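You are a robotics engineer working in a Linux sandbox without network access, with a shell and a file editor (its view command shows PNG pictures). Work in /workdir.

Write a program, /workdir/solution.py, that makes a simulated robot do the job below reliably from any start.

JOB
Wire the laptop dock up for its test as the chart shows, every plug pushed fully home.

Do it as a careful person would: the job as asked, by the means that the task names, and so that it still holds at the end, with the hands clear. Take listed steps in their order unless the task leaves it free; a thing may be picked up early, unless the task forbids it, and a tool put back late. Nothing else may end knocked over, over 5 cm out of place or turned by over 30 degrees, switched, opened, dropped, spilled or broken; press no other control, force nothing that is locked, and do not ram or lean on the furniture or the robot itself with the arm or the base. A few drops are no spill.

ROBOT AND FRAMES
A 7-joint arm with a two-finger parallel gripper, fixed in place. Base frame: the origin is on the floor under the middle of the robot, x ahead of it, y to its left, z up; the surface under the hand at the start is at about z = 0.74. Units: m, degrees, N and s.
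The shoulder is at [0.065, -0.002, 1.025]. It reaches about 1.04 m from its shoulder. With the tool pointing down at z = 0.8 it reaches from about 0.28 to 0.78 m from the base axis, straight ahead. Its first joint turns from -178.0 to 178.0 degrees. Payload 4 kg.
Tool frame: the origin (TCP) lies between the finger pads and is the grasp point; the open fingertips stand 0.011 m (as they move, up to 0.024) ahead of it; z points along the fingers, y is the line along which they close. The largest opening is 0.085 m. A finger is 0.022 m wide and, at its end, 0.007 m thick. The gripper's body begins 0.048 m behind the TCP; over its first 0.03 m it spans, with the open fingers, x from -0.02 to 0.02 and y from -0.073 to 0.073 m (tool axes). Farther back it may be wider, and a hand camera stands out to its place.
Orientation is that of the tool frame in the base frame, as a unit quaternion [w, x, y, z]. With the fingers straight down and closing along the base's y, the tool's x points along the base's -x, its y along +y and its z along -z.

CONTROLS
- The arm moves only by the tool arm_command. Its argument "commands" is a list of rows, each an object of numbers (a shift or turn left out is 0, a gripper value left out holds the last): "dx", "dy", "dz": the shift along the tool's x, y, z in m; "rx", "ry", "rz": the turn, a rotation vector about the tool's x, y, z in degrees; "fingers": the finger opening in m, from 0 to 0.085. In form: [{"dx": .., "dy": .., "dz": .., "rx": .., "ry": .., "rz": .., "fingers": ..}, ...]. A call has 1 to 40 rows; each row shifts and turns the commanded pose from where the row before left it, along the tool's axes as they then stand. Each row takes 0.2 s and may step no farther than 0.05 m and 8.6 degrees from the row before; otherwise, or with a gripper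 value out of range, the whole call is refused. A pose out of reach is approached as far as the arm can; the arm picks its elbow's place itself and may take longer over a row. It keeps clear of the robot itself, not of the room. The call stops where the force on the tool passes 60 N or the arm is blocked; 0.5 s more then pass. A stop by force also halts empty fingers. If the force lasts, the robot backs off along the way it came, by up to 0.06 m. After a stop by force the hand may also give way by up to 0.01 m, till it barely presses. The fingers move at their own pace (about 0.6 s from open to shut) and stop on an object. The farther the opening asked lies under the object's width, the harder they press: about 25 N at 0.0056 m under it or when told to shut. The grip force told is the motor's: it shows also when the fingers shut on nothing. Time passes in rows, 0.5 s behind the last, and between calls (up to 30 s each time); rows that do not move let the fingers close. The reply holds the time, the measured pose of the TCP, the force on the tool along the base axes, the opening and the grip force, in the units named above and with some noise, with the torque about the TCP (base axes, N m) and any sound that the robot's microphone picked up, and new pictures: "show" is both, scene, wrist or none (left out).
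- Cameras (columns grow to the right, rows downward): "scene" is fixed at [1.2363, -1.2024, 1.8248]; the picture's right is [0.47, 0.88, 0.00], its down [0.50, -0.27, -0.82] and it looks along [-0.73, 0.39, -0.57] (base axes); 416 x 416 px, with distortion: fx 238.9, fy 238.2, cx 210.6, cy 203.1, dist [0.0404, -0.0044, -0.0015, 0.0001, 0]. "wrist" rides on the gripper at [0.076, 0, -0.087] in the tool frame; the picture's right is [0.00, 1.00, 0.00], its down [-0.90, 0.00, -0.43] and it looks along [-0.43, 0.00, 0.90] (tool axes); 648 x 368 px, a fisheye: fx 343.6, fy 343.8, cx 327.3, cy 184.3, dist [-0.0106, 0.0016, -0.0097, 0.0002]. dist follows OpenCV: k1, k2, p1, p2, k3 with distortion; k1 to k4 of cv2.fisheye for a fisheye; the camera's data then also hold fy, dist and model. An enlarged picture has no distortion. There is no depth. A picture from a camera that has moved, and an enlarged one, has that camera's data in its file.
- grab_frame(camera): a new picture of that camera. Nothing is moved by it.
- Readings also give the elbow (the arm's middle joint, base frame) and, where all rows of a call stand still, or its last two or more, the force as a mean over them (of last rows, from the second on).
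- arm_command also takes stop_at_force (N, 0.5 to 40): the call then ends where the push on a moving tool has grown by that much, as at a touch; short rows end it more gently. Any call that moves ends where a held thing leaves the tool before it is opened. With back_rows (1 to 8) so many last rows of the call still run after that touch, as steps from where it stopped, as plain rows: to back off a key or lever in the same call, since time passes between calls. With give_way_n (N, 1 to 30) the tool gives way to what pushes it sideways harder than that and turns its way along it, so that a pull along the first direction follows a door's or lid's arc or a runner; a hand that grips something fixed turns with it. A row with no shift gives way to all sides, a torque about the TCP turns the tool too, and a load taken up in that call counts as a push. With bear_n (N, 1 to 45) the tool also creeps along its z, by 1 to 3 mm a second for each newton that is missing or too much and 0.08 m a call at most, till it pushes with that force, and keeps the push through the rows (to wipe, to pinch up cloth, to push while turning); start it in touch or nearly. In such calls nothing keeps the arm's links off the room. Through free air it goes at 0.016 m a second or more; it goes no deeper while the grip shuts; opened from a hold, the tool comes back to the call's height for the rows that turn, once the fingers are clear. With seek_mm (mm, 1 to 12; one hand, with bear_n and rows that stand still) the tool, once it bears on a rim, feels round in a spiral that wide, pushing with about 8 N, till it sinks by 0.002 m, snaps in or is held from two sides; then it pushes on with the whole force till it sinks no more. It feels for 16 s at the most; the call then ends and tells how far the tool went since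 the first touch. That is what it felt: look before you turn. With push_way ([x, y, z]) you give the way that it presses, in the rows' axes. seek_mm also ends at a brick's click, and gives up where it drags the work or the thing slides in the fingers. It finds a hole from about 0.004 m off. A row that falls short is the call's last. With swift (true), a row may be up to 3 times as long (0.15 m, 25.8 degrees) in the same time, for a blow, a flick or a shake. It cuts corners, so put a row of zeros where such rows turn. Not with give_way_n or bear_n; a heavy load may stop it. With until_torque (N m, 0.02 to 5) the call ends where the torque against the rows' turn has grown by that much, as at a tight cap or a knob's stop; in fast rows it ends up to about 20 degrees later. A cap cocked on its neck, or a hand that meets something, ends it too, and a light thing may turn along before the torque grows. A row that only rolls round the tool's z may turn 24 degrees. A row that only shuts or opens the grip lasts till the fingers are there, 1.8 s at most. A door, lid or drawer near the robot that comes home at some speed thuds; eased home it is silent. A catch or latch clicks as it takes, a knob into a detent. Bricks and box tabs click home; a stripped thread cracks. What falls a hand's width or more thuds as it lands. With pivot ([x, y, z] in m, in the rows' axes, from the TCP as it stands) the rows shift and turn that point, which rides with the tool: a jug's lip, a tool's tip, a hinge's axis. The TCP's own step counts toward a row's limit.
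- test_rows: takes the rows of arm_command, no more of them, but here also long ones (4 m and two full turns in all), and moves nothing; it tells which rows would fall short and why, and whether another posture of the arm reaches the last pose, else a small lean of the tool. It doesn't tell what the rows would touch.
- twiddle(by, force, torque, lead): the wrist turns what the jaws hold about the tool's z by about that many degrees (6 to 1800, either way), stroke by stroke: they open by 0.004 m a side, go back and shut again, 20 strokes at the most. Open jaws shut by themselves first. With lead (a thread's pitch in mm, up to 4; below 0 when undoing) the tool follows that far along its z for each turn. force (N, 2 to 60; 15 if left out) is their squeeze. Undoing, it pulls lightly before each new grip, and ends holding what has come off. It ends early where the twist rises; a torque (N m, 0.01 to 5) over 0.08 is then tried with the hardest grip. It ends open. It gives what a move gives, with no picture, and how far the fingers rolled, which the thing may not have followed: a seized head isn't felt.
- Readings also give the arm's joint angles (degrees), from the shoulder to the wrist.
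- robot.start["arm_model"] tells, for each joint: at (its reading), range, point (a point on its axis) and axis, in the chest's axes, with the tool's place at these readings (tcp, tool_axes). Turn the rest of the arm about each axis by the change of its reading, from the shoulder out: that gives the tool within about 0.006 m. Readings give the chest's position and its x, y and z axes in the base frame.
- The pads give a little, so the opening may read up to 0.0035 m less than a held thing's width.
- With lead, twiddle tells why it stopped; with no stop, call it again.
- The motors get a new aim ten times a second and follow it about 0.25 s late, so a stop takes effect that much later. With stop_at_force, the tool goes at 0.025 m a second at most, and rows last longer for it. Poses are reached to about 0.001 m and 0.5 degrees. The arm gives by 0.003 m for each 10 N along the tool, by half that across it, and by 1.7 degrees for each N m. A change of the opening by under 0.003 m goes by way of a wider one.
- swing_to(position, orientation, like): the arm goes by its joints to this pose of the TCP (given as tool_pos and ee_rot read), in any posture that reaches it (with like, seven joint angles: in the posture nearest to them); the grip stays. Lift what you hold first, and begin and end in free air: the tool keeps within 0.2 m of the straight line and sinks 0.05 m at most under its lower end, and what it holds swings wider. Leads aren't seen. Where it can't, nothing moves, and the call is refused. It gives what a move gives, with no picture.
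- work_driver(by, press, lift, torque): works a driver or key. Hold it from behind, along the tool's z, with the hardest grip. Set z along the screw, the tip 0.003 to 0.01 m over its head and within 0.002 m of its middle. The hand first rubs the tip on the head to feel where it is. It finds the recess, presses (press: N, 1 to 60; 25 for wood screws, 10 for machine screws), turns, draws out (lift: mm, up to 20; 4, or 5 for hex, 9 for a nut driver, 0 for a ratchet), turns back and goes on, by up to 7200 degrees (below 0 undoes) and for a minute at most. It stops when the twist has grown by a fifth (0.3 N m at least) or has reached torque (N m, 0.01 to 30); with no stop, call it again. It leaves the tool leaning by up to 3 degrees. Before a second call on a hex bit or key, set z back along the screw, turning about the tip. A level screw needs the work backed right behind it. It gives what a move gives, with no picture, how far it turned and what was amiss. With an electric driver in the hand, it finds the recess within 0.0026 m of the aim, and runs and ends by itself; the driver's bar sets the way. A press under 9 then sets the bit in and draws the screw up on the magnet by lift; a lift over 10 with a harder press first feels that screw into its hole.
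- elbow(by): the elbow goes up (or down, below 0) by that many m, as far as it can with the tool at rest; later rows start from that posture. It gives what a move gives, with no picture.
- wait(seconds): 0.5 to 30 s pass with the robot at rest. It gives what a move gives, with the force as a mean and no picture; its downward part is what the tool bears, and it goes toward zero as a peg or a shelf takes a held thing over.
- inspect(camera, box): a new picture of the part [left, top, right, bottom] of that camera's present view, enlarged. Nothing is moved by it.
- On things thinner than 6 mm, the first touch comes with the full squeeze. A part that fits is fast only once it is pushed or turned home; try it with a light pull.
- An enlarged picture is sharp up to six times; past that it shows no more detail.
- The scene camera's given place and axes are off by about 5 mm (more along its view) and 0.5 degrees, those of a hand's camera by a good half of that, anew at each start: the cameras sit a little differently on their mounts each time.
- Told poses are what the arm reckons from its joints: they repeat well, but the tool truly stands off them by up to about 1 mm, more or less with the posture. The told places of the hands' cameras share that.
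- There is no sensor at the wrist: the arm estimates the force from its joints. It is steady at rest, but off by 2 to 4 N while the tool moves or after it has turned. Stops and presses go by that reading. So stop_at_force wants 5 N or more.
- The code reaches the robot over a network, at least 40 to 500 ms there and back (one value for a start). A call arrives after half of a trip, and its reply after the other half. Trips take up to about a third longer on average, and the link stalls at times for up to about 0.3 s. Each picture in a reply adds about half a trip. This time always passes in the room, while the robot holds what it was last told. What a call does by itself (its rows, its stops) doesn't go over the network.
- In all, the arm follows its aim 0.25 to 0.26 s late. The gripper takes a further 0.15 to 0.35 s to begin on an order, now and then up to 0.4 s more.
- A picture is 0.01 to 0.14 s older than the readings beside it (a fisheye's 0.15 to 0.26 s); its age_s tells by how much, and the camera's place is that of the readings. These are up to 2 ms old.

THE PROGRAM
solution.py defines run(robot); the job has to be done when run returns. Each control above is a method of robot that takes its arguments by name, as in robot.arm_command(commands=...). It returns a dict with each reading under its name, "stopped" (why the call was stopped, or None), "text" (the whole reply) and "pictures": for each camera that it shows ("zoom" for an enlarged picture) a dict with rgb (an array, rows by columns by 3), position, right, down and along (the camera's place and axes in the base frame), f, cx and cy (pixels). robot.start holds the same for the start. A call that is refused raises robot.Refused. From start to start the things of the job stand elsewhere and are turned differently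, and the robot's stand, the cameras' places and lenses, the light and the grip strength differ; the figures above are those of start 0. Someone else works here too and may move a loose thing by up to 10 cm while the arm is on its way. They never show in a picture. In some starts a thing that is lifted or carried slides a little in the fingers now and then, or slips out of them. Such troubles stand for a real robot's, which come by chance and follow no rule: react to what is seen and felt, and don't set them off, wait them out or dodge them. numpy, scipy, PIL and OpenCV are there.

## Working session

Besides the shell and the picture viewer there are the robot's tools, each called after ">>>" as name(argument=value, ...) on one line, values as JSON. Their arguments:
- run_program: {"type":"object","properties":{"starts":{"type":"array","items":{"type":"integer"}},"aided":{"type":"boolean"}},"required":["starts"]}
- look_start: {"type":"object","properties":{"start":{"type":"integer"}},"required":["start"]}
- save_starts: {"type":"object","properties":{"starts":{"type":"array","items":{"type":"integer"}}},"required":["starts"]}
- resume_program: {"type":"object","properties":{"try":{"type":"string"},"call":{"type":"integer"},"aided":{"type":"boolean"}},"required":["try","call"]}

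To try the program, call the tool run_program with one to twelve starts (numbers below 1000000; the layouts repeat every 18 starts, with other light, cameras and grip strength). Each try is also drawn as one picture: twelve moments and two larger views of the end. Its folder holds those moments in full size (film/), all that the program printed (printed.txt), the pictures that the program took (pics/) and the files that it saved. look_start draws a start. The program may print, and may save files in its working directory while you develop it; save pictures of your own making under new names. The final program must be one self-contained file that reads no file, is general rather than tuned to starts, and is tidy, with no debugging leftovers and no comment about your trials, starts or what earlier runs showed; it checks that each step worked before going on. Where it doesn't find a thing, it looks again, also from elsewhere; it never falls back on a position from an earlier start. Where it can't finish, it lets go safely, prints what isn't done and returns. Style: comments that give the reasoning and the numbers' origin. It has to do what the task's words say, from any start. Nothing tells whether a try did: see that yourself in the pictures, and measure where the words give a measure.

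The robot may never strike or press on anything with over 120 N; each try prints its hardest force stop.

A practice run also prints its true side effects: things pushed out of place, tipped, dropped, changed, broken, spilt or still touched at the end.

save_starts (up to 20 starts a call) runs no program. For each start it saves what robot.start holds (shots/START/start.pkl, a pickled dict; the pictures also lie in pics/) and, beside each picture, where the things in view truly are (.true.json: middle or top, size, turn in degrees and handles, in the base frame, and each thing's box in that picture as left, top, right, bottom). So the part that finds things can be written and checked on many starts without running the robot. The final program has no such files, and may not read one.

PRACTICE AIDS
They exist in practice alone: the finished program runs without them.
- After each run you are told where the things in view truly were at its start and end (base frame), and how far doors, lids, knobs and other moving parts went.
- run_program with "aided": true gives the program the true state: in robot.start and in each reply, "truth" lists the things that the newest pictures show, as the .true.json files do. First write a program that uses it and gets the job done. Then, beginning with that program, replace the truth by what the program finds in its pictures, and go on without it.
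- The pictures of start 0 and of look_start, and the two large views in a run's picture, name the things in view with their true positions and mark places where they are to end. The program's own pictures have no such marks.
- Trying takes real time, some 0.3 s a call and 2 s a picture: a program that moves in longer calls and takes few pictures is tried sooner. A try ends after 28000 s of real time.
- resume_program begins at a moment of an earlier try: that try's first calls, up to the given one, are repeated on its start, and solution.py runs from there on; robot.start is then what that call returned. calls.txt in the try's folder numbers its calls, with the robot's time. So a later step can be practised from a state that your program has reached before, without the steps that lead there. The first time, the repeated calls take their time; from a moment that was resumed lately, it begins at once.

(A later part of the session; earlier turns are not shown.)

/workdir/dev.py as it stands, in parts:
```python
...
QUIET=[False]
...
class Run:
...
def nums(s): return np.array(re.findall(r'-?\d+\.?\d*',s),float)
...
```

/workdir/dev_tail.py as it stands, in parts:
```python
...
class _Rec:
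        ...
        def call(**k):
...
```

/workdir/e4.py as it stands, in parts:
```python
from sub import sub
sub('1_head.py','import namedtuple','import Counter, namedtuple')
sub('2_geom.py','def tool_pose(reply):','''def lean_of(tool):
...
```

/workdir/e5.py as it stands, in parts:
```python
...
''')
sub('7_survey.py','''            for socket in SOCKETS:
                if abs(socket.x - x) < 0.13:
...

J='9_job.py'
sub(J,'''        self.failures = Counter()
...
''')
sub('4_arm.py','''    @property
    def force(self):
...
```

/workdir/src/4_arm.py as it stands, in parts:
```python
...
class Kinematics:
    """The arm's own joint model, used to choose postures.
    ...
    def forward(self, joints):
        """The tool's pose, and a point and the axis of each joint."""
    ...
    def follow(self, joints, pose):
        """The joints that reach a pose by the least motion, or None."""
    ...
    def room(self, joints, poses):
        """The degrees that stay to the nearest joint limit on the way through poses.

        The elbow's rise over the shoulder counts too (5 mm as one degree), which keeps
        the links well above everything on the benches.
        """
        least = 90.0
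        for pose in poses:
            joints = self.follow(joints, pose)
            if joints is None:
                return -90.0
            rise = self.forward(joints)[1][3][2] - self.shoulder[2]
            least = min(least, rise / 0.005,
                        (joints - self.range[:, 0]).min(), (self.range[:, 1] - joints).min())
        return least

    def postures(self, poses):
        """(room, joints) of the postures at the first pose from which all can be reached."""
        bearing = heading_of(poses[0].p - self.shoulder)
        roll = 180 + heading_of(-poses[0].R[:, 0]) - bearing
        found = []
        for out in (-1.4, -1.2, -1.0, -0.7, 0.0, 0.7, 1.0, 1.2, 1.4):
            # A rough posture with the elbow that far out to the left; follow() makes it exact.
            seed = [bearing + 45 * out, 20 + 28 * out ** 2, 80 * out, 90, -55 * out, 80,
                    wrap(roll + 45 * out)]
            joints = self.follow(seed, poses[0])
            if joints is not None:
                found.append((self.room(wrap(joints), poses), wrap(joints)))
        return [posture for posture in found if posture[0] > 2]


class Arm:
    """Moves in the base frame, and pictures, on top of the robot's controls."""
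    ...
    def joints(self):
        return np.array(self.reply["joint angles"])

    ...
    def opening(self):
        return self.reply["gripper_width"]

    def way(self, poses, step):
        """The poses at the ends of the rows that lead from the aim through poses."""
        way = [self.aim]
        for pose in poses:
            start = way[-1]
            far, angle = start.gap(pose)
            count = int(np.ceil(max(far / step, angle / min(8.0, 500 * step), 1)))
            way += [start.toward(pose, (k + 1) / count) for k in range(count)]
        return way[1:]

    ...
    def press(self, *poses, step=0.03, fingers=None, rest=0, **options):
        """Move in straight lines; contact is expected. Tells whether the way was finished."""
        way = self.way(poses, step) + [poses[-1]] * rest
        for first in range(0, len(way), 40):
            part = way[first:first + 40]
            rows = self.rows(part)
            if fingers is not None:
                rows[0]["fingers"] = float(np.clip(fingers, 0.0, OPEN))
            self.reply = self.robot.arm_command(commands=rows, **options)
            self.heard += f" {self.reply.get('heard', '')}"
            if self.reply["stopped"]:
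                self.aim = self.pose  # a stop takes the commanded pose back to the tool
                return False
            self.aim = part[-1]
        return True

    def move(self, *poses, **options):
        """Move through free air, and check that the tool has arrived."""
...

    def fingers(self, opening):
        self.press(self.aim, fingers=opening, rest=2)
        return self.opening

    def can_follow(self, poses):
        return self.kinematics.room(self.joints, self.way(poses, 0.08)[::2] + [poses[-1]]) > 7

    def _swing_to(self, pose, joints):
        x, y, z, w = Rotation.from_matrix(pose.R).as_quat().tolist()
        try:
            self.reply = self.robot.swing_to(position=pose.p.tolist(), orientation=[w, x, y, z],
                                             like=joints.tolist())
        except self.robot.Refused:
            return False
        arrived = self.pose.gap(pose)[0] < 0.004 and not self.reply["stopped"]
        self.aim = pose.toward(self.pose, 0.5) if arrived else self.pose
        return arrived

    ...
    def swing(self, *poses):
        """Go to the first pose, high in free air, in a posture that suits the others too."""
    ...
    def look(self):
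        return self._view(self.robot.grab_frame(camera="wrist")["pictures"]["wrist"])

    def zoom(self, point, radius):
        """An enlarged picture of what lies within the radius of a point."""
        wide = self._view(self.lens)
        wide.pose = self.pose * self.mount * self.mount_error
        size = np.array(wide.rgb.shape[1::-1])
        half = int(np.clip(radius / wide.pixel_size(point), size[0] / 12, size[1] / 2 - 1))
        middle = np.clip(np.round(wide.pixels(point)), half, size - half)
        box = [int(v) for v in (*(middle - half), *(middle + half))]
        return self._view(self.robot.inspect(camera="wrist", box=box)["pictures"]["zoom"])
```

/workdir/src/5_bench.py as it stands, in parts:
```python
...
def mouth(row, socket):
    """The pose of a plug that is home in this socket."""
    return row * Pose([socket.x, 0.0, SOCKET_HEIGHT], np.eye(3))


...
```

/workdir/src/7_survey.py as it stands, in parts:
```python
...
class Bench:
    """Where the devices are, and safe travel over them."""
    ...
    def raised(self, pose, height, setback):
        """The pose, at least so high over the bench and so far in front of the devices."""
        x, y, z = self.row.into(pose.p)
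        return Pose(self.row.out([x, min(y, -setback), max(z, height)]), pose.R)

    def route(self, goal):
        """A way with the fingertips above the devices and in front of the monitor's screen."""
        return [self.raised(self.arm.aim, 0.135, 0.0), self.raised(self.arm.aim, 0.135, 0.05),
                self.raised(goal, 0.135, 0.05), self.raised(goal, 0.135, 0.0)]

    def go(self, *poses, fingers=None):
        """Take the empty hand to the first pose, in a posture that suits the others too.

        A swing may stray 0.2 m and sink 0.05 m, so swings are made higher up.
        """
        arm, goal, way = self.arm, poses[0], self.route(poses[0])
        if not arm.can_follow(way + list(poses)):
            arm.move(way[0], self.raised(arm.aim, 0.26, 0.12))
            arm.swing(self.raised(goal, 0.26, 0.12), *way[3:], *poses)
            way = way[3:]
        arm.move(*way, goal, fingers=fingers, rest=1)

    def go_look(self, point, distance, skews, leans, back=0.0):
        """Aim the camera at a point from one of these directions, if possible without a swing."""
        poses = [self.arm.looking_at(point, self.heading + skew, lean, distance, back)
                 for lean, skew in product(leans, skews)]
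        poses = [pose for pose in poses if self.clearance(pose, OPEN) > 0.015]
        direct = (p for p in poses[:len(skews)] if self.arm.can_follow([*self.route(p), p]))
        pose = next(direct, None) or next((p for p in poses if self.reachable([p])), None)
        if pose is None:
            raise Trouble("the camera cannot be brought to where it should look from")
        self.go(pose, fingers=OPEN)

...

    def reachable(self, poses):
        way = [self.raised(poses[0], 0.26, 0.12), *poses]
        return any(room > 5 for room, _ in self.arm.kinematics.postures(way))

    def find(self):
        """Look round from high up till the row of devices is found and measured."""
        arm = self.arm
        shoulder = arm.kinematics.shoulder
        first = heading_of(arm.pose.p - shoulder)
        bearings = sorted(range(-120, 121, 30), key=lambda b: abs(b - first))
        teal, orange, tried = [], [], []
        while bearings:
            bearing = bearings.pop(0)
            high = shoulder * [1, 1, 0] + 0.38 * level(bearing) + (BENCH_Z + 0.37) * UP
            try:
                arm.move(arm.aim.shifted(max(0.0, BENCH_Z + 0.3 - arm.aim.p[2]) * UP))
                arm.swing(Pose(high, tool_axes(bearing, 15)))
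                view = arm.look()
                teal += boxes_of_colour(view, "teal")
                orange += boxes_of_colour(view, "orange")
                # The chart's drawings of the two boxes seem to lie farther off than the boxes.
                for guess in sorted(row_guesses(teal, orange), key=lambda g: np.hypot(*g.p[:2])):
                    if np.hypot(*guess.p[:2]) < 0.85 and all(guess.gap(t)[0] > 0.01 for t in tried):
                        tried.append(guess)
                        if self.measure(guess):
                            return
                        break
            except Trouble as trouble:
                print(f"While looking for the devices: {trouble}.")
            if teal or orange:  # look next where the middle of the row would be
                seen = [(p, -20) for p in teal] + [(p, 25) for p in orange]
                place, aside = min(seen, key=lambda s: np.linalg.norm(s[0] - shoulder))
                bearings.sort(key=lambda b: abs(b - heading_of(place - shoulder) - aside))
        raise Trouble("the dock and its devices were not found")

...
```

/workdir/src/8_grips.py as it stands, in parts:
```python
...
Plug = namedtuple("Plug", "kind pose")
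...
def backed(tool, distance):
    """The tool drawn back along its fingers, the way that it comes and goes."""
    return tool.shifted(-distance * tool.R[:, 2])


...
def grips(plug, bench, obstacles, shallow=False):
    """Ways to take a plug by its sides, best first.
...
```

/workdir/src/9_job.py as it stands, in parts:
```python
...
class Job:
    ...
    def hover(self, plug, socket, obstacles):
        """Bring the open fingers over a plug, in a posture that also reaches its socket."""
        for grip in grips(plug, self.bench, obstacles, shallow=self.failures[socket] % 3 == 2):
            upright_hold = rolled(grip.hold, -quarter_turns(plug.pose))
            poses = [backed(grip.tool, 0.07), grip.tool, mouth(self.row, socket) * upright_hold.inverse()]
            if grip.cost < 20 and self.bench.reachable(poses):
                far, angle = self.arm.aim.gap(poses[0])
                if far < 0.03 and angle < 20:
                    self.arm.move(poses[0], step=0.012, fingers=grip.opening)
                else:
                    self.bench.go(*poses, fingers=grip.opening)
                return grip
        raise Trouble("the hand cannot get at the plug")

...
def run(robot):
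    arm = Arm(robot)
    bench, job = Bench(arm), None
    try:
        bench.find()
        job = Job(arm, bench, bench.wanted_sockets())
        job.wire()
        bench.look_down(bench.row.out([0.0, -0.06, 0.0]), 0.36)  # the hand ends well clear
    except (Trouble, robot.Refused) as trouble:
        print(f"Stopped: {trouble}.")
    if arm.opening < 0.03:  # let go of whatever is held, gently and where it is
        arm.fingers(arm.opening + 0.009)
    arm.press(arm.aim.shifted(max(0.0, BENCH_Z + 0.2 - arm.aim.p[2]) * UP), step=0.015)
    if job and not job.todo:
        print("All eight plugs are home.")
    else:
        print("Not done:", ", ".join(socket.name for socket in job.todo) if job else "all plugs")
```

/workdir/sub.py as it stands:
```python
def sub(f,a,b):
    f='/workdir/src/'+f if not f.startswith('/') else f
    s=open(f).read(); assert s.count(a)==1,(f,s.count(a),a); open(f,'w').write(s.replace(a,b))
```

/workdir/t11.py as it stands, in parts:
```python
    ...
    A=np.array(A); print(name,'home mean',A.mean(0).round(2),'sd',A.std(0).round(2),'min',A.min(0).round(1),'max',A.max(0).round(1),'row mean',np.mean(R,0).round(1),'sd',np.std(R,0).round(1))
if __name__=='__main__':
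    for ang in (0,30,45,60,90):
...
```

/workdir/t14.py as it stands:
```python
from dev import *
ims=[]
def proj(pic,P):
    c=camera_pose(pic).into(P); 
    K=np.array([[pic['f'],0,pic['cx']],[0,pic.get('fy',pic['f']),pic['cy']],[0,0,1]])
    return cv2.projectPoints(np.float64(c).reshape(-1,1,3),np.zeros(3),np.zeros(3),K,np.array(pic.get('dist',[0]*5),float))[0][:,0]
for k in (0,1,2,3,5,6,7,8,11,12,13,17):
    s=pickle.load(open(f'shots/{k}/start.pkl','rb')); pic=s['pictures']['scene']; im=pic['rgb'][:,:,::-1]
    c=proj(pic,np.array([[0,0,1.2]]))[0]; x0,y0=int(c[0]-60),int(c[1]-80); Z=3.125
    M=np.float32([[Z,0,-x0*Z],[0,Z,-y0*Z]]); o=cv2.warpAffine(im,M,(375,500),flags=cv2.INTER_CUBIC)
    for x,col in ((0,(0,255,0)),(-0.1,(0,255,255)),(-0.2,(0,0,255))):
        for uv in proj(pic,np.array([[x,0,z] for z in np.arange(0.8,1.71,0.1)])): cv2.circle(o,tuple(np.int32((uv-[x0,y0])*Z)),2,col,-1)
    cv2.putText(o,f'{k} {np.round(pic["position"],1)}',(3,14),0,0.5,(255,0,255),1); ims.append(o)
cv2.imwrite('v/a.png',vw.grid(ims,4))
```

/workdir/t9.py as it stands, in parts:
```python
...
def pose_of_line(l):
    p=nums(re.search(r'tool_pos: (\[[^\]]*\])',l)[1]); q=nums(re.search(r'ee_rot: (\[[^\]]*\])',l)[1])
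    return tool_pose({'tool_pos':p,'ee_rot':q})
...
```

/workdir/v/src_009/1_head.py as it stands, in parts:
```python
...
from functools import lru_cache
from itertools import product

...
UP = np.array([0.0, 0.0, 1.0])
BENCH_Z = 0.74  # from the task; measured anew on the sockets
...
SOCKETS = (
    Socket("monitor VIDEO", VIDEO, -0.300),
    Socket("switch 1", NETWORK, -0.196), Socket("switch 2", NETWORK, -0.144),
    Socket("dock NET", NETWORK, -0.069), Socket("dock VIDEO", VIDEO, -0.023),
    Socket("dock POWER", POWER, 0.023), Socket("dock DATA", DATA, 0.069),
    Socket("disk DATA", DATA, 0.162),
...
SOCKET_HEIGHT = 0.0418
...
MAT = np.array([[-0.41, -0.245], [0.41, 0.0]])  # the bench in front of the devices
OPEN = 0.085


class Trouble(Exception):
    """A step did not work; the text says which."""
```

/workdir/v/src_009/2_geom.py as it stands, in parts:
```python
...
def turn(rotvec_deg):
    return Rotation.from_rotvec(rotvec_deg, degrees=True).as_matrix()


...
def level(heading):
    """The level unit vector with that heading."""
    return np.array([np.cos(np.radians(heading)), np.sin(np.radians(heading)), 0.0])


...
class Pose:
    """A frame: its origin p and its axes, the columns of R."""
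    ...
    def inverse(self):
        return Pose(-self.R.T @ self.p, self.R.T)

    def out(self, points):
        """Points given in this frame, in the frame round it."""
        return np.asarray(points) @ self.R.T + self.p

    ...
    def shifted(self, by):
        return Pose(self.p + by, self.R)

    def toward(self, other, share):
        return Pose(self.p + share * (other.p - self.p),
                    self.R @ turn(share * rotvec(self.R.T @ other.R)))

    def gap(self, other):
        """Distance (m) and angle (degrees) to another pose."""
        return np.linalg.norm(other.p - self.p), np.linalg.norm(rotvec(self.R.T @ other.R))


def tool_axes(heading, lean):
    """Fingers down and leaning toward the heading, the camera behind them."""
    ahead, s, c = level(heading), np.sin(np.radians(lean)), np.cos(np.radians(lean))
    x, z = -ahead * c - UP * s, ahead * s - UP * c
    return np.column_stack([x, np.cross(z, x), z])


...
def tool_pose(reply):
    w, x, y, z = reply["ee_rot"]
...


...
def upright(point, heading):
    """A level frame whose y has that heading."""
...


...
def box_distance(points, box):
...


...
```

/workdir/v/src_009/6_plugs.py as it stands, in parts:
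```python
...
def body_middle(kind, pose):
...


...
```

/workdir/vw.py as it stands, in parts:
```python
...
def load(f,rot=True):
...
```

View /workdir/v/a.png

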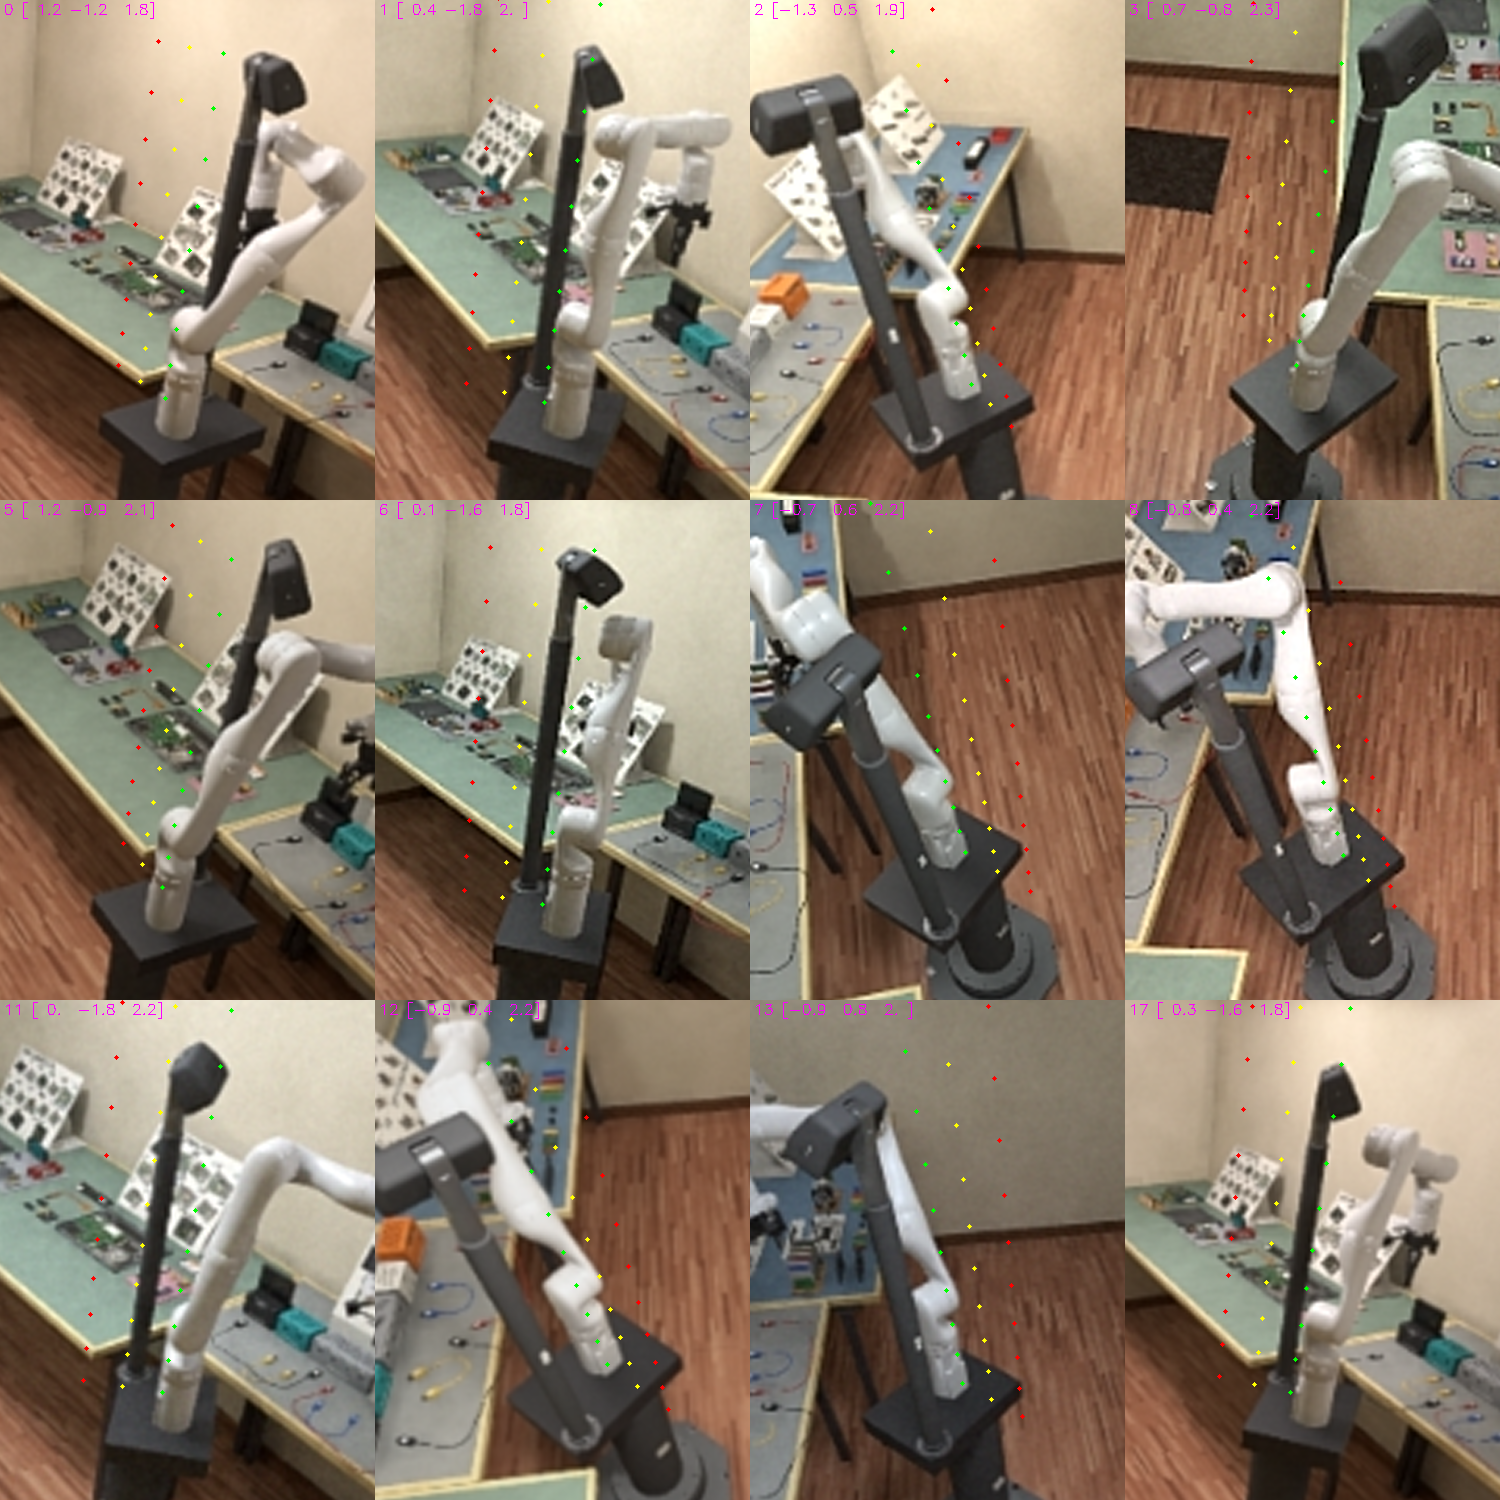

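```bash
cd /workdir && cat > t15.py <<'EOF'
from dev import *
exec(open('t14.py').read().split('for k in')[0].split('ims=[]')[1])
obs={1:[(158,383),(200,137),(227,78)],2:[(174,441),(93,193),(55,112)],6:[(152,385),(186,138),(220,78)],7:[(186,420),(119,257),(70,190)],11:[(140,370),(168,141),(200,75)],13:[(181,460),(131,208),(85,135)]}
P={}
for k in obs:
    pic=pickle.load(open(f'shots/{k}/start.pkl','rb'))['pictures']['scene']; c=proj(pic,np.array([[0,0,1.2]]))[0]; P[k]=(pic,np.array([int(c[0]-60),int(c[1]-80)]))
for i in range(3):
    f=least_squares(lambda x:np.concatenate([(proj(P[k][0],x[None])[0]-P[k][1])*3.125-obs[k][i] for k in obs]),[0,0.1,1.2]); print(f.x,np.abs(f.fun).max())
K=Kinematics(pickle.load(open('shots/0/start.pkl','rb')))
def dist(j):
    _,pts,ax=K.forward(np.array(j,float))
    L=np.vstack([np.linspace(pts[1],pts[3],12)[3:],np.linspace(pts[3],pts[5],10),np.linspace(pts[5],pts[6],4)])
    return np.hypot(*(L[:,:2]-[-0.06,0.135]).T).min(),pts[3]
for d in sorted(glob.glob('runs/0*/log.txt')):
    if d<'runs/007': continue
    J=[(int(l.split()[0]),nums(m[1]),'body' in l) for l in open(d) if (m:=re.search(r'joint angles: (\[[^\]]*\])',l))]
    D=sorted((round(dist(j)[0],3),n,b,dist(j)[1].round(3).tolist(),j.round().tolist()) for n,j,b in J)
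    if D[0][0]<0.15: print(d[5:-8],D[0], [x[:4] for x in D if x[2]][-3:])
print('starts')
for k in range(18):
    s=pickle.load(open(f'shots/{k}/start.pkl','rb')); print(k,round(dist(s['joint angles'])[0],3),s['elbow'],s['tool_pos'],s['joint angles'])
EOF
python3 t15.py
```

```text
[-0.0596  0.1783  0.74  ] 8.901192607742644
[-0.058   0.1714  1.3992] 14.72620880107803
[-0.0149  0.1838  1.5294] 13.629786289881451
007_start11 (np.float64(0.049), 26, False, [-0.083, 0.284, 1.301], [119.0, 48.0, 119.0, 122.0, -51.0, 65.0, -155.0]) []
007_start12 (np.float64(0.038), 26, False, [-0.127, 0.308, 1.242], [123.0, 58.0, 97.0, 120.0, -67.0, 57.0, -161.0]) []
007_start17 (np.float64(0.025), 30, False, [-0.166, 0.325, 1.169], [127.0, 69.0, 105.0, 116.0, -70.0, 70.0, -167.0]) []
007_start18 (np.float64(0.012), 20, False, [-0.184, 0.24, 1.27], [138.0, 54.0, 108.0, 107.0, -63.0, 73.0, -147.0]) []
007_start9 (np.float64(0.058), 23, False, [-0.097, 0.355, 1.188], [116.0, 66.0, 100.0, 112.0, -72.0, 67.0, -161.0]) []
008_start0 (np.float64(0.012), 23, False, [-0.185, 0.24, 1.269], [138.0, 54.0, 108.0, 108.0, -63.0, 73.0, -146.0]) []
008_start17 (np.float64(0.005), 156, False, [-0.199, 0.295, 1.177], [133.0, 68.0, 97.0, 121.0, -74.0, 74.0, -148.0]) []
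008_start18 (np.float64(0.012), 20, False, [-0.184, 0.24, 1.27], [138.0, 54.0, 108.0, 108.0, -63.0, 73.0, -146.0]) []
008_start9 (np.float64(0.058), 23, False, [-0.099, 0.356, 1.184], [116.0, 67.0, 100.0, 112.0, -73.0, 68.0, -160.0]) []
009_start1 (np.float64(0.112), 203, False, [0.051, 0.149, 1.418], [97.0, 20.0, 69.0, 103.0, -20.0, 70.0, -157.0]) []
009_start10 (np.float64(0.119), 125, False, [0.051, 0.321, 1.297], [93.0, 49.0, 76.0, 71.0, -45.0, 100.0, -161.0]) []
009_start11 (np.float64(0.05), 26, False, [-0.081, 0.283, 1.303], [119.0, 48.0, 119.0, 122.0, -51.0, 65.0, -155.0]) []
009_start12 (np.float64(0.038), 26, False, [-0.127, 0.31, 1.239], [123.0, 58.0, 98.0, 120.0, -67.0, 58.0, -161.0]) []
009_start13 (np.float64(0.107), 125, False, [0.024, 0.328, 1.287], [98.0, 51.0, 77.0, 119.0, -67.0, 54.0, -138.0]) []
009_start2 (np.float64(0.113), 10, False, [0.034, 0.34, 1.272], [96.0, 53.0, 98.0, 131.0, -91.0, 68.0, -90.0]) []
009_start3 (np.float64(0.077), 23, False, [-0.044, 0.33, 1.264], [110.0, 55.0, 115.0, 115.0, -58.0, 72.0, -154.0]) []
009_start4 (np.float64(0.119), 131, False, [0.051, 0.322, 1.296], [94.0, 49.0, 76.0, 121.0, -68.0, 52.0, -131.0]) []
009_start5 (np.float64(0.007), 130, False, [-0.194, 0.299, 1.178], [132.0, 68.0, 87.0, 62.0, -69.0, 98.0, -159.0]) []
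009_start6 (np.float64(0.113), 88, False, [0.043, 0.245, 1.366], [96.0, 35.0, 62.0, 86.0, -34.0, 66.0, -166.0]) []
009_start7 (np.float64(0.089), 16, False, [-0.017, 0.32, 1.287], [106.0, 51.0, 104.0, 107.0, -56.0, 67.0, -163.0]) []
009_start8 (np.float64(0.097), 161, False, [0.013, 0.257, 1.355], [102.0, 38.0, 65.0, 83.0, -36.0, 68.0, -172.0]) []
010_start15 (np.float64(0.076), 134, False, [-0.059, 0.367, 1.193], [110.0, 66.0, 82.0, 93.0, -70.0, 70.0, -157.0]) []
010_start16 (np.float64(0.023), 168, False, [-0.122, 0.253, 1.308], [128.0, 47.0, 90.0, 90.0, -48.0, 78.0, -174.0]) []
010_start21 (np.float64(0.051), 16, False, [-0.101, 0.32, 1.246], [119.0, 57.0, 93.0, 114.0, -72.0, 58.0, -146.0]) []
010_start22 (np.float64(0.123), 194, False, [0.056, 0.335, 1.279], [92.0, 52.0, 49.0, 63.0, -40.0, 72.0, -162.0]) []
010_start23 (np.float64(0.106), 21, False, [0.038, 0.202, 1.393], [98.0, 28.0, 29.0, 108.0, -28.0, 25.0, -162.0]) [(np.float64(0.108), 24, True, [0.043, 0.18, 1.405]), (np.float64(0.115), 1, True, [0.052, 0.171, 1.409]), (np.float64(0.115), 2, True, [0.053, 0.171, 1.409])]
010_start25 (np.float64(0.126), 188, False, [0.066, 0.328, 1.289], [90.0, 50.0, 52.0, 70.0, -42.0, 70.0, -155.0]) []
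010_start28 (np.float64(0.038), 139, False, [-0.133, 0.33, 1.202], [122.0, 64.0, 82.0, 99.0, -70.0, 68.0, -156.0]) []
010_start29 (np.float64(0.003), 135, False, [-0.162, 0.25, 1.281], [134.0, 52.0, 106.0, 102.0, -54.0, 84.0, -154.0]) []
010_start30 (np.float64(0.041), 134, False, [-0.142, 0.353, 1.133], [122.0, 74.0, 100.0, 116.0, -77.0, 82.0, -149.0]) []
010_start32 (np.float64(0.14), 196, False, [0.106, 0.353, 1.249], [84.0, 57.0, 44.0, 48.0, -38.0, 77.0, -167.0]) []
010_start35 (np.float64(0.095), 196, False, [0.009, 0.269, 1.345], [102.0, 40.0, 54.0, 92.0, -38.0, 59.0, -154.0]) []
010_start36 (np.float64(0.109), 22, False, [0.043, 0.201, 1.394], [97.0, 28.0, 27.0, 108.0, -25.0, 24.0, -165.0]) [(np.float64(0.109), 24, True, [0.045, 0.182, 1.404]), (np.float64(0.11), 25, True, [0.045, 0.182, 1.404])]
starts
0 0.167 [0.1541, 0.2251, 1.3681] [-0.1334, 0.3521, 1.0714] [69.9, 36.2, -87.1, 85.8, 36.1, 91.5, 24.8]
1 0.169 [0.0789, 0.0301, 1.4441] [0.1992, 0.3189, 1.0988] [66.0, 4.8, -0.1, 91.8, -0.1, 83.4, 113.7]
2 0.212 [0.2499, 0.064, 1.3951] [0.5425, -0.0284, 1.0154] [20.5, 27.9, 38.8, 80.6, -17.5, 77.6, -161.2]
3 0.183 [0.1348, 0.0848, 1.43] [0.3226, 0.3272, 1.0515] [51.4, 15.6, 0.5, 87.1, -0.1, 77.3, 129.0]
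4 0.266 [0.2959, -0.2111, 1.302] [0.5268, -0.005, 1.0481] [136.1, -49.6, 86.3, 80.1, 50.3, 99.2, 139.0]
5 0.148 [0.09, 0.1369, 1.422] [0.1182, 0.4445, 1.0535] [79.7, 19.5, -3.9, 81.3, 1.3, 79.3, 96.3]
6 0.139 [0.081, 0.1489, 1.418] [0.0872, 0.4517, 1.0233] [84.1, 21.0, -3.2, 84.8, 1.2, 74.2, 92.4]
7 0.207 [0.1979, 0.018, 1.4221] [0.4899, -0.0842, 1.0542] [9.9, 18.8, 30.1, 84.2, -9.5, 79.5, -159.4]
8 0.227 [0.193, -0.1021, 1.411] [0.4187, 0.1106, 1.0435] [-33.9, 24.3, -72.9, 94.5, 23.6, 78.9, 137.8]
9 0.18 [0.1579, 0.1391, 1.4099] [0.3101, 0.402, 1.0189] [56.6, 23.9, -2.1, 81.1, 0.9, 75.0, 121.2]
10 0.226 [0.1831, -0.112, 1.4118] [0.4255, 0.0843, 1.0643] [-38.9, 24.0, -75.0, 91.5, 23.5, 82.6, 142.2]
11 0.202 [0.1551, -0.0008, 1.4349] [0.4412, -0.1297, 1.1113] [3.1, 12.5, 28.8, 81.4, -5.9, 87.5, -154.7]
12 0.214 [0.214, -0.0039, 1.4169] [0.4658, -0.1827, 1.0487] [1.2, 20.9, 37.3, 83.8, -12.7, 79.5, -143.3]
13 0.213 [0.194, -0.021, 1.423] [0.4496, 0.1607, 1.0927] [-5.9, 19.3, -40.8, 79.3, 12.5, 85.9, 145.9]
14 0.183 [0.13, 0.0808, 1.4318] [0.3093, 0.3247, 1.0373] [51.9, 14.7, -0.5, 91.0, 0.2, 74.3, 127.5]
15 0.252 [0.266, -0.162, 1.3539] [0.5335, 0.001, 1.0249] [-36.2, 39.3, -68.8, 79.0, 36.3, 85.6, 149.6]
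16 0.233 [0.181, -0.1478, 1.3998] [0.4231, 0.0529, 1.0799] [-47.3, 27.9, -85.3, 90.2, 27.8, 87.6, 141.3]
17 0.167 [0.1168, 0.1251, 1.423] [0.2107, 0.4088, 1.0146] [68.0, 19.1, -2.3, 89.2, 0.8, 71.7, 109.6]
```

```bash
cd /workdir && grep -l test_rows runs/*/*.txt *.py | head; grep -h -A3 "test_rows" runs/00[1-6]*/printed.txt runs/00[1-6]*/log.txt 2>/dev/null | cut -c1-400 | head -20; cat > t16.py <<'EOF'
# how well does follow() predict the arm's own elbow?
from dev import *
from t9 import pose_of_line
K=Kinematics(pickle.load(open('shots/0/start.pkl','rb')))
E=[]
for d in sorted(glob.glob('runs/010*/log.txt')):
    K=Kinematics(pickle.load(open(d[:-7]+'c000.pkl','rb')))
    L=[l for l in open(d) if 'joint angles' in l]
    for a,b in zip(L,L[1:]):
        if 'arm_command' not in b: continue
        A,B=pose_of_line(a),pose_of_line(b); ja,jb=[nums(re.search(r'joint angles: (\[[^\]]*\])',l)[1]) for l in (a,b)]
        if A.gap(B)[0]<0.08: continue
        j=ja
        for s in (.33,.66,1):
            if j is not None: j=K.follow(j,A.toward(B,s))
        if j is None: print('none',d,b[:5]); continue
        E.append((np.abs(j-jb).max(),np.linalg.norm(K.forward(j)[1][3]-K.forward(jb)[1][3]),abs(j[6]-jb[6])))
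print(len(E),np.percentile(E,[50,90,99,100],axis=0))
EOF
python3 t16.py
```

```text
368 [[ 0.607   0.0023  0.2395]
 [ 1.8798  0.0085  0.7585]
 [12.9226  0.0292  5.8729]
 [16.5662  0.0921 13.6368]]
```

```bash
cd /workdir && cat > e6.py <<'EOF'
from sub import sub
sub('1_head.py','''OPEN = 0.085
''','''# The robot's own camera mast and its head, as boxes in the base frame, from scene pictures.
MAST = np.array([[[-0.085, 0.15, 0.74], [-0.035, 0.20, 1.55]],
                 [[-0.070, 0.07, 1.47], [0.045, 0.29, 1.59]]])
OPEN = 0.085
''')
sub('4_arm.py','''        The elbow's rise over the shoulder counts too (5 mm as one degree), which keeps
        the links well above everything on the benches.
        """''','''        Two distances count too, 4 mm as one degree: the elbow's rise over the shoulder,
        which keeps the links above everything on the benches, and the gap to the mast.
        """''')
sub('4_arm.py','''            rise = self.forward(joints)[1][3][2] - self.shoulder[2]
            least = min(least, rise / 0.005,
''','''            points = self.forward(joints)[1]
            links = np.linspace(points[1:-1], points[2:], 6)
            gap = min(box_distance(links, box).min() for box in MAST) - 0.07  # half the elbow's width
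            least = min(least, min(gap, points[3, 2] - self.shoulder[2]) / 0.004,
''')
sub('4_arm.py','(-1.4, -1.2, -1.0, -0.7, 0.0, 0.7, 1.0, 1.2, 1.4)','(-1.4, -1.2, -1.0, -0.7, -0.4, 0.0, 0.4, 0.7, 1.0, 1.2, 1.4)')
sub('7_survey.py','range(-120, 121, 30)','range(-150, 91, 30)')
sub('7_survey.py','''        bearings = sorted(''','''        # Farther left than 90 degrees stands the mast; the wide lens sees past it.
        bearings = sorted(''')
sub('7_survey.py','''                arm.move(arm.aim.shifted(max(0.0, BENCH_Z + 0.3 - arm.aim.p[2]) * UP))
''','''                arm.rise_to(BENCH_Z + 0.26)
''')
sub('4_arm.py','''    def fingers(self, opening):''','''    def rise_to(self, height):
        """Lift the tool straight up, with a lower elbow if the mast's head is in its way."""
        for _ in range(3):
            if self.pose.p[2] > height - 0.01:
                return
            self.aim = self.pose
            self.press(self.aim.shifted((height - self.aim.p[2]) * UP), step=0.02)
            if self.pose.p[2] < height - 0.01:
                self.reply = self.robot.elbow(by=-0.04)
        raise Trouble("the hand cannot be lifted")

    def fingers(self, opening):''')
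sub('7_survey.py','''            arm.move(way[0], self.raised(arm.aim, 0.26, 0.12))
''','''            arm.move(way[0], self.swing_place(arm.aim))
''')
sub('7_survey.py','arm.swing(self.raised(goal, 0.26, 0.12), *way[3:], *poses)','arm.swing(self.swing_place(goal), *way[3:], *poses)')
sub('7_survey.py','way = [self.raised(poses[0], 0.26, 0.12), *poses]','way = [self.swing_place(poses[0]), *poses, self.swing_place(poses[-1])]')
sub('7_survey.py','''    def go(self, *poses, fingers=None):
        """Take the empty hand to the first pose, in a posture that suits the others too.

        A swing may stray 0.2 m and sink 0.05 m, so swings are made higher up.
        """
        arm, goal, way = self.arm, poses[0], self.route(poses[0])
        if not arm.can_follow(way + list(poses)):
''','''    def swing_place(self, pose):
        """A swing may stray by 0.2 m and sink by 0.05 m, so it is made high up and well back."""
        return self.raised(pose, 0.26, 0.12)

    def direct(self, *poses):
        """Whether the present posture leads to these poses, and up again from the last."""
        return self.arm.can_follow([*self.route(poses[0]), *poses, self.swing_place(poses[-1])])

    def go(self, *poses, fingers=None):
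        """Take the empty hand to the first pose, in a posture that suits the others too."""
        arm, goal, way = self.arm, poses[0], self.route(poses[0])
        if not self.direct(*poses):
''')
sub('7_survey.py','arm.swing(self.swing_place(goal), *way[3:], *poses)','arm.swing(self.swing_place(goal), *way[3:], *poses, self.swing_place(poses[-1]))')
sub('7_survey.py','''        direct = (p for p in poses[:len(skews)] if self.arm.can_follow([*self.route(p), p]))
        pose = next(direct, None) or next((p for p in poses if self.reachable([p])), None)
''','''        pose = next(chain(filter(self.direct, poses[:len(skews)]), filter(self.reachable, poses)), None)
''')
sub('7_survey.py','def reachable(self, poses):','def reachable(self, *poses):')
sub('9_job.py','self.bench.reachable(poses)','self.bench.reachable(*poses)')
sub('1_head.py','import product','import chain, product')
EOF
python3 e6.py; grep -h "out of reach" runs/010_start36/log.txt | head -2 | cut -c300-900; python3 - <<'EOF'
import pickle
print(pickle.load(open('/workdir/runs/010_start36/c003.pkl','rb')).keys())
EOF
sed -n 1,60p src/7_survey.py
```

```text
ach, approached as far as the arm can: row 5 (row 5: the arm would meet the robot's body; short by 0.007 m and 1.0 degrees); joints allow a turn about the tool's z of: [0.0, -360.0]
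ch, approached as far as the arm can: row 1 (row 1: the arm would meet the robot's body; short by 0.028 m and 0.0 degrees); joints allow a turn about the tool's z of: [0.0, -360.0]
dict_keys(['stopped', 'text', 'taken', 'truth', 'pictures'])
# ---------------------------------------------------------------- the workplace

class Bench:
    """Where the devices are, and safe travel over them."""

    def __init__(self, arm):
        self.arm, self.row = arm, None

    @property
    def heading(self):
        return heading_of(self.row.R[:, 1])

    def clearance(self, pose, opening):
        """The hand's distance from the devices and the chart."""
        points = self.row.into(pose.out(hand_points(opening)))
        return min(box_distance(points, box).min() for box in FIXTURES)

    def off_the_mat(self, pose, opening):
        """The pose, lifted if need be so that the hand stays just over the bench."""
        lowest = self.row.into(pose.out(hand_points(opening)))[:, 2].min()
        return pose.shifted(max(0.0, 0.0015 - lowest) * UP)

    def raised(self, pose, height, setback):
        """The pose, at least so high over the bench and so far in front of the devices."""
        x, y, z = self.row.into(pose.p)
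        return Pose(self.row.out([x, min(y, -setback), max(z, height)]), pose.R)

    def route(self, goal):
        """A way with the fingertips above the devices and in front of the monitor's screen."""
        return [self.raised(self.arm.aim, 0.135, 0.0), self.raised(self.arm.aim, 0.135, 0.05),
                self.raised(goal, 0.135, 0.05), self.raised(goal, 0.135, 0.0)]

    def swing_place(self, pose):
        """A swing may stray by 0.2 m and sink by 0.05 m, so it is made high up and well back."""
        return self.raised(pose, 0.26, 0.12)

    def direct(self, *poses):
        """Whether the present posture leads to these poses, and up again from the last."""
        return self.arm.can_follow([*self.route(poses[0]), *poses, self.swing_place(poses[-1])])

    def go(self, *poses, fingers=None):
        """Take the empty hand to the first pose, in a posture that suits the others too."""
        arm, goal, way = self.arm, poses[0], self.route(poses[0])
        if not self.direct(*poses):
            arm.move(way[0], self.swing_place(arm.aim))
            arm.swing(self.swing_place(goal), *way[3:], *poses, self.swing_place(poses[-1]))
            way = way[3:]
        arm.move(*way, goal, fingers=fingers, rest=1)

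    def go_look(self, point, distance, skews, leans, back=0.0):
        """Aim the camera at a point from one of these directions, if possible without a swing."""
        poses = [self.arm.looking_at(point, self.heading + skew, lean, distance, back)
                 for lean, skew in product(leans, skews)]
        poses = [pose for pose in poses if self.clearance(pose, OPEN) > 0.015]
        pose = next(chain(filter(self.direct, poses[:len(skews)]), filter(self.reachable, poses)), None)
        if pose is None:
            raise Trouble("the camera cannot be brought to where it should look from")
        self.go(pose, fingers=OPEN)

    def look_down(self, point, distance):
```

```bash
cd /workdir && cat > e7.py <<'EOF'
from sub import sub
A='4_arm.py'
sub(A,'''    def way(self, poses, step):''','''    def call(self, control, **arguments):
        try:
            reply = getattr(self.robot, control)(**arguments)
        except self.robot.Refused as refusal:
            raise Trouble(f"{control} was refused ({refusal})") from None
        self.heard += f" {reply.get('heard', '')}"
        return reply

    def way(self, poses, step):''')
sub(A,'''            self.reply = self.robot.arm_command(commands=rows, **options)
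            self.heard += f" {self.reply.get('heard', '')}"
            if self.reply["stopped"]:
                self.aim = self.pose  # a stop takes the commanded pose back to the tool
''','''            self.reply = self.call("arm_command", commands=rows, **options)
            if self.reply["stopped"] or "out of reach" in self.reply["text"]:
                self.aim = self.pose  # either takes the commanded pose back to the tool
''')
sub(A,'self.robot.elbow(by=-0.04)','self.call("elbow", by=-0.04)')
sub(A,'''            self.reply = self.robot.swing_to(position=pose.p.tolist(), orientation=[w, x, y, z],
                                             like=joints.tolist())
        except self.robot.Refused:
''','''            self.reply = self.call("swing_to", position=pose.p.tolist(), orientation=[w, x, y, z],
                                   like=joints.tolist())
        except Trouble:
''')
sub(A,'self.robot.grab_frame(camera="wrist")','self.call("grab_frame", camera="wrist")')
sub(A,'self.robot.inspect(camera="wrist", box=box)','self.call("inspect", camera="wrist", box=box)')
sub('7_survey.py','''            arm.move(way[0], self.swing_place(arm.aim))
''','''            arm.rise_to(self.swing_place(arm.aim).p[2])
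            arm.move(self.swing_place(arm.aim))
''')
sub('9_job.py','except (Trouble, robot.Refused) as trouble:','except Trouble as trouble:')
EOF
python3 e7.py; cat > sim.py <<'EOF'
# kinematic dry run of the travel logic with a stand-in robot
from dev import *
QUIET[0]=True
class Fake:
    class Refused(Exception): pass
    def __init__(s,start):
        s.start=start; s.K=Kinematics(start); s.j=np.array(start['joint angles']); s.aim=tool_pose(start); s.swings=0; s.worst=90; s.w=0.085; s.rows=0
    def rep(s):
        x,y,z,w=Rotation.from_matrix(s.aim.R).as_quat()
        return {'tool_pos':s.aim.p,'ee_rot':[w,x,y,z],'joint angles':s.j,'gripper_width':s.w,'stopped':None,'text':''}
    def arm_command(s,commands,**k):
        for c in commands:
            s.aim=s.aim*Pose([c['dx'],c['dy'],c['dz']],turn([c['rx'],c['ry'],c['rz']])); s.j=s.K.follow(s.j,s.aim); s.rows+=1
        s.worst=min(s.worst,s.K.room(s.j,[s.aim])); return s.rep()
    def swing_to(s,position,orientation,like):
        s.aim=tool_pose({'tool_pos':position,'ee_rot':orientation}); s.j=s.K.follow(like,s.aim); s.swings+=1; return s.rep()
if __name__=='__main__':
  seen=set()
  for d in sorted(glob.glob('runs/00[89]*'))+['runs/010_start32']:
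    r=Run(d); key=tuple((r.row.p[:2]/0.025).round())
    if key in seen: continue
    seen.add(key)
    f=Fake(r.start); arm=Arm(f); b=Bench(arm); b.row=r.row; o=[]
    sh=arm.kinematics.shoulder
    for bearing in (90,60): arm.swing(Pose(sh*[1,1,0]+0.38*level(bearing)+(BENCH_Z+0.37)*UP,tool_axes(bearing,15)))
    def t(name,fn,*a,**k):
        try: fn(*a,**k)
        except Trouble as e: o.append(name)
    t('m',b.go_look,r.row.out([0,0,SOCKET_HEIGHT]),0.29,(0,),(32,24,16))
    for x, skews, leans in ((0.0, (0,), (42, 34, 26, 18)), (0.0, (0,), (0, 8)),(0.19, (35, 20, 0), (24, 32)), (0.0, (35, 20), (24, 16)),(0.0, (-35, -20), (24, 16)), (-0.19, (-25, -10, 0), (24, 16))):
        t(f'c{x}{skews}',b.go_look,r.row.out([x,0,SOCKET_HEIGHT]),0.24,skews,leans,back=3)
    t('chart',b.go_look,r.row.out([0,0.18,0.21]),0.42,(0,),(50,40,30),back=8)
    for x,y in ((0.16,-0.11),(-0.16,-0.11),(-0.3,-0.08),(0,-0.08),(0.3,-0.08)): t(f'o{x}',b.look_down,r.row.out([x,y,0]),0.31)
    for s in SOCKETS: t('s'+s.name,b.look_down,body_middle(s.kind,mouth(r.row,s)),0.22)
    t('end',b.look_down,r.row.out([0,-0.06,0]),0.36)
    bad=[]
    for s in (SOCKETS[0],SOCKETS[2],SOCKETS[5],SOCKETS[9]):
        for y,h in product((-0.04,-0.17),(-50,0,30,60)):
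            p=Plug(s.kind,upright(r.row.out([s.x,y,0.005]),b.heading+h)); g=grips(p,b,[])[0]
            if not b.reachable(backed(g.tool,0.07),g.tool,mouth(r.row,s)*g.hold.inverse()): bad.append((s.x,y,h))
    print(d,r.row.p[:2].round(2),round(b.heading),'swings',f.swings,'worst',round(f.worst,1),o,bad,flush=True)
EOF
time python3 sim.py
```

```text
Traceback (most recent call last):
  File "/workdir/sim.py", line 25, in <module>
    for bearing in (90,60): arm.swing(Pose(sh*[1,1,0]+0.38*level(bearing)+(BENCH_Z+0.37)*UP,tool_axes(bearing,15)))
                            ~~~~~~~~~^^^^^^^^^^^^^^^^^^^^^^^^^^^^^^^^^^^^^^^^^^^^^^^^^^^^^^^^^^^^^^^^^^^^^^^^^^^^^^
  File "/workdir/src/4_arm.py", line 197, in swing
    raise Trouble("the arm finds no posture for the place")
dev.Trouble: the arm finds no posture for the place

real	0m0.534s
user	0m0.616s
sys	0m0.071s
```

```bash
cd /workdir && python3 - <<'EOF'
from sub import sub
sub('7_survey.py','range(-150, 91, 30)','range(-135, 76, 30)')
sub('7_survey.py','Farther left than 90 degrees stands the mast; the wide lens sees past it.','Farther left than 75 degrees the mast is in the way, but the wide lens sees there too.')
sub('/workdir/sim.py','(90,60)','(75,45)')
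EOF
time python3 sim.py
```

```text
numpy/linalg/_linalg.py:2431: RuntimeWarning: invalid value encountered in det
  r = _umath_linalg.det(a, signature=signature)
Traceback (most recent call last):
  File "/workdir/sim.py", line 34, in <module>
    for s in SOCKETS: t('s'+s.name,b.look_down,body_middle(s.kind,mouth(r.row,s)),0.22)
                      ~^^^^^^^^^^^^^^^^^^^^^^^^^^^^^^^^^^^^^^^^^^^^^^^^^^^^^^^^^^^^^^^^
  File "/workdir/sim.py", line 27, in t
    try: fn(*a,**k)
         ~~^^^^^^^^
  File "/workdir/src/7_survey.py", line 62, in look_down
    self.go_look(point, distance, (0, 20, -20), (-8, 0, 8, 16), back=10)
    ~~~~~~~~~~~~^^^^^^^^^^^^^^^^^^^^^^^^^^^^^^^^^^^^^^^^^^^^^^^^^^^^^^^^
  File "/workdir/src/7_survey.py", line 59, in go_look
    self.go(pose, fingers=OPEN)
    ~~~~~~~^^^^^^^^^^^^^^^^^^^^
  File "/workdir/src/7_survey.py", line 45, in go
    arm.rise_to(self.swing_place(arm.aim).p[2])
    ~~~~~~~~~~~^^^^^^^^^^^^^^^^^^^^^^^^^^^^^^^^
  File "/workdir/src/4_arm.py", line 154, in rise_to
    self.press(self.aim.shifted((height - self.aim.p[2]) * UP), step=0.02)
    ~~~~~~~~~~^^^^^^^^^^^^^^^^^^^^^^^^^^^^^^^^^^^^^^^^^^^^^^^^^^^^^^^^^^^^
  File "/workdir/src/4_arm.py", line 131, in press
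    self.reply = self.call("arm_command", commands=rows, **options)
                 ~~~~~~~~~^^^^^^^^^^^^^^^^^^^^^^^^^^^^^^^^^^^^^^^^^
  File "/workdir/src/4_arm.py", line 102, in call
    reply = getattr(self.robot, control)(**arguments)
  File "/workdir/sim.py", line 14, in arm_command
    s.worst=min(s.worst,s.K.room(s.j,[s.aim])); return s.rep()
                        ~~~~~~~~^^^^^^^^^^^^^
  File "/workdir/src/4_arm.py", line 50, in room
    joints = self.follow(joints, pose)
  File "/workdir/src/4_arm.py", line 34, in follow
    error = np.r_[pose.p - tool.p, np.radians(rotvec(pose.R @ tool.R.T))]
                                              ~~~~~~^^^^^^^^^^^^^^^^^^^
  File "/workdir/src/2_geom.py", line 8, in rotvec
    return Rotation.from_matrix(matrix).as_rotvec(degrees=True)
           ~~~~~~~~~~~~~~~~~~~~^^^^^^^^
  File "scipy/spatial/transform/_rotation.pyx", line 1159, in scipy.spatial.transform._rotation.Rotation.from_matrix
numpy.linalg.LinAlgError: SVD did not converge

real	0m1.795s
user	0m1.906s
sys	0m0.072s
```

```bash
cd /workdir && python3 - <<'EOF'
from sub import sub
a=open('src/4_arm.py').read()
i,j=a.index('    def rise_to('),a.index('    def fingers(')
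a=a[:i]+'''    def withdraw(self, *poses):
        """Move up into free air, with a lower elbow if the mast's head is in its way."""
        for pose in poses:
            if self.aim.gap(pose)[0] > 0.005 and not self.press(pose):
                self.reply = self.call("elbow", by=-0.06)
                self.move(pose)

'''+a[j:]
open('src/4_arm.py','w').write(a)
sub('4_arm.py','self.way(poses, 0.08)[::2] + [poses[-1]]','self.way(poses, 0.1)')
sub('7_survey.py','''            arm.rise_to(self.swing_place(arm.aim).p[2])
            arm.move(self.swing_place(arm.aim))
''','''            arm.withdraw(way[0], self.swing_place(arm.aim))
''')
sub('7_survey.py','arm.rise_to(BENCH_Z + 0.26)','arm.withdraw(at_least(arm.aim, BENCH_Z + 0.26))')
sub('2_geom.py','''def tool_axes(''','''def at_least(pose, height):
    return pose.shifted(max(0.0, height - pose.p[2]) * UP)


def tool_axes(''')
sub('9_job.py','arm.aim.shifted(max(0.0, BENCH_Z + 0.2 - arm.aim.p[2]) * UP)','at_least(arm.aim, BENCH_Z + 0.2)')
EOF
time python3 sim.py
```

```text
runs/008_start0 [0.22 0.59] 90 swings 31 worst 8.4 [] [(-0.3, -0.04, 60), (-0.144, -0.04, 60), (-0.144, -0.17, 60), (0.316, -0.04, 60)]
runs/008_start17 [0.46 0.3 ] 45 swings 34 worst 7.1 [] [(-0.144, -0.04, 60), (-0.144, -0.17, 0), (-0.144, -0.17, 30)]
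runs/008_start9 [0.53 0.3 ] 45 swings 30 worst 8.1 [] [(-0.3, -0.04, 60), (-0.144, -0.04, 60), (-0.144, -0.17, 60), (0.316, -0.04, 60)]
runs/009_start1 [0.39 0.37] 45 swings 4 worst 5.6 [] [(0.023, -0.04, 60), (0.023, -0.17, 0), (0.023, -0.17, 30), (0.023, -0.17, 60)]
runs/009_start10 [0.5  0.41] 45 swings 14 worst 10.7 [] [(-0.144, -0.04, 60)]
runs/009_start12 [0.5  0.27] 45 swings 33 worst 7.4 [] [(-0.144, -0.04, 60), (-0.144, -0.17, 0), (-0.144, -0.17, 30), (-0.144, -0.17, 60)]
runs/009_start3 [0.5  0.34] 45 swings 22 worst 8.8 [] [(-0.144, -0.04, 60), (-0.144, -0.17, 60)]
runs/009_start6 [0.53 0.44] 45 swings 16 worst 7.4 [] [(-0.3, -0.04, 60), (-0.144, -0.04, 60), (-0.144, -0.17, 60)]
runs/009_start7 [0.53 0.37] 45 swings 33 worst 8.3 [] [(-0.3, -0.04, 60), (-0.144, -0.04, 60), (-0.144, -0.17, 60)]
runs/009_start8 [0.61 0.37] 45 swings 22 worst 7.5 [] [(-0.3, -0.04, 60), (-0.3, -0.17, 60), (-0.144, -0.04, 60), (0.316, -0.04, 60)]
real	0m48.744s
user	0m48.868s
sys	0m0.048s
```

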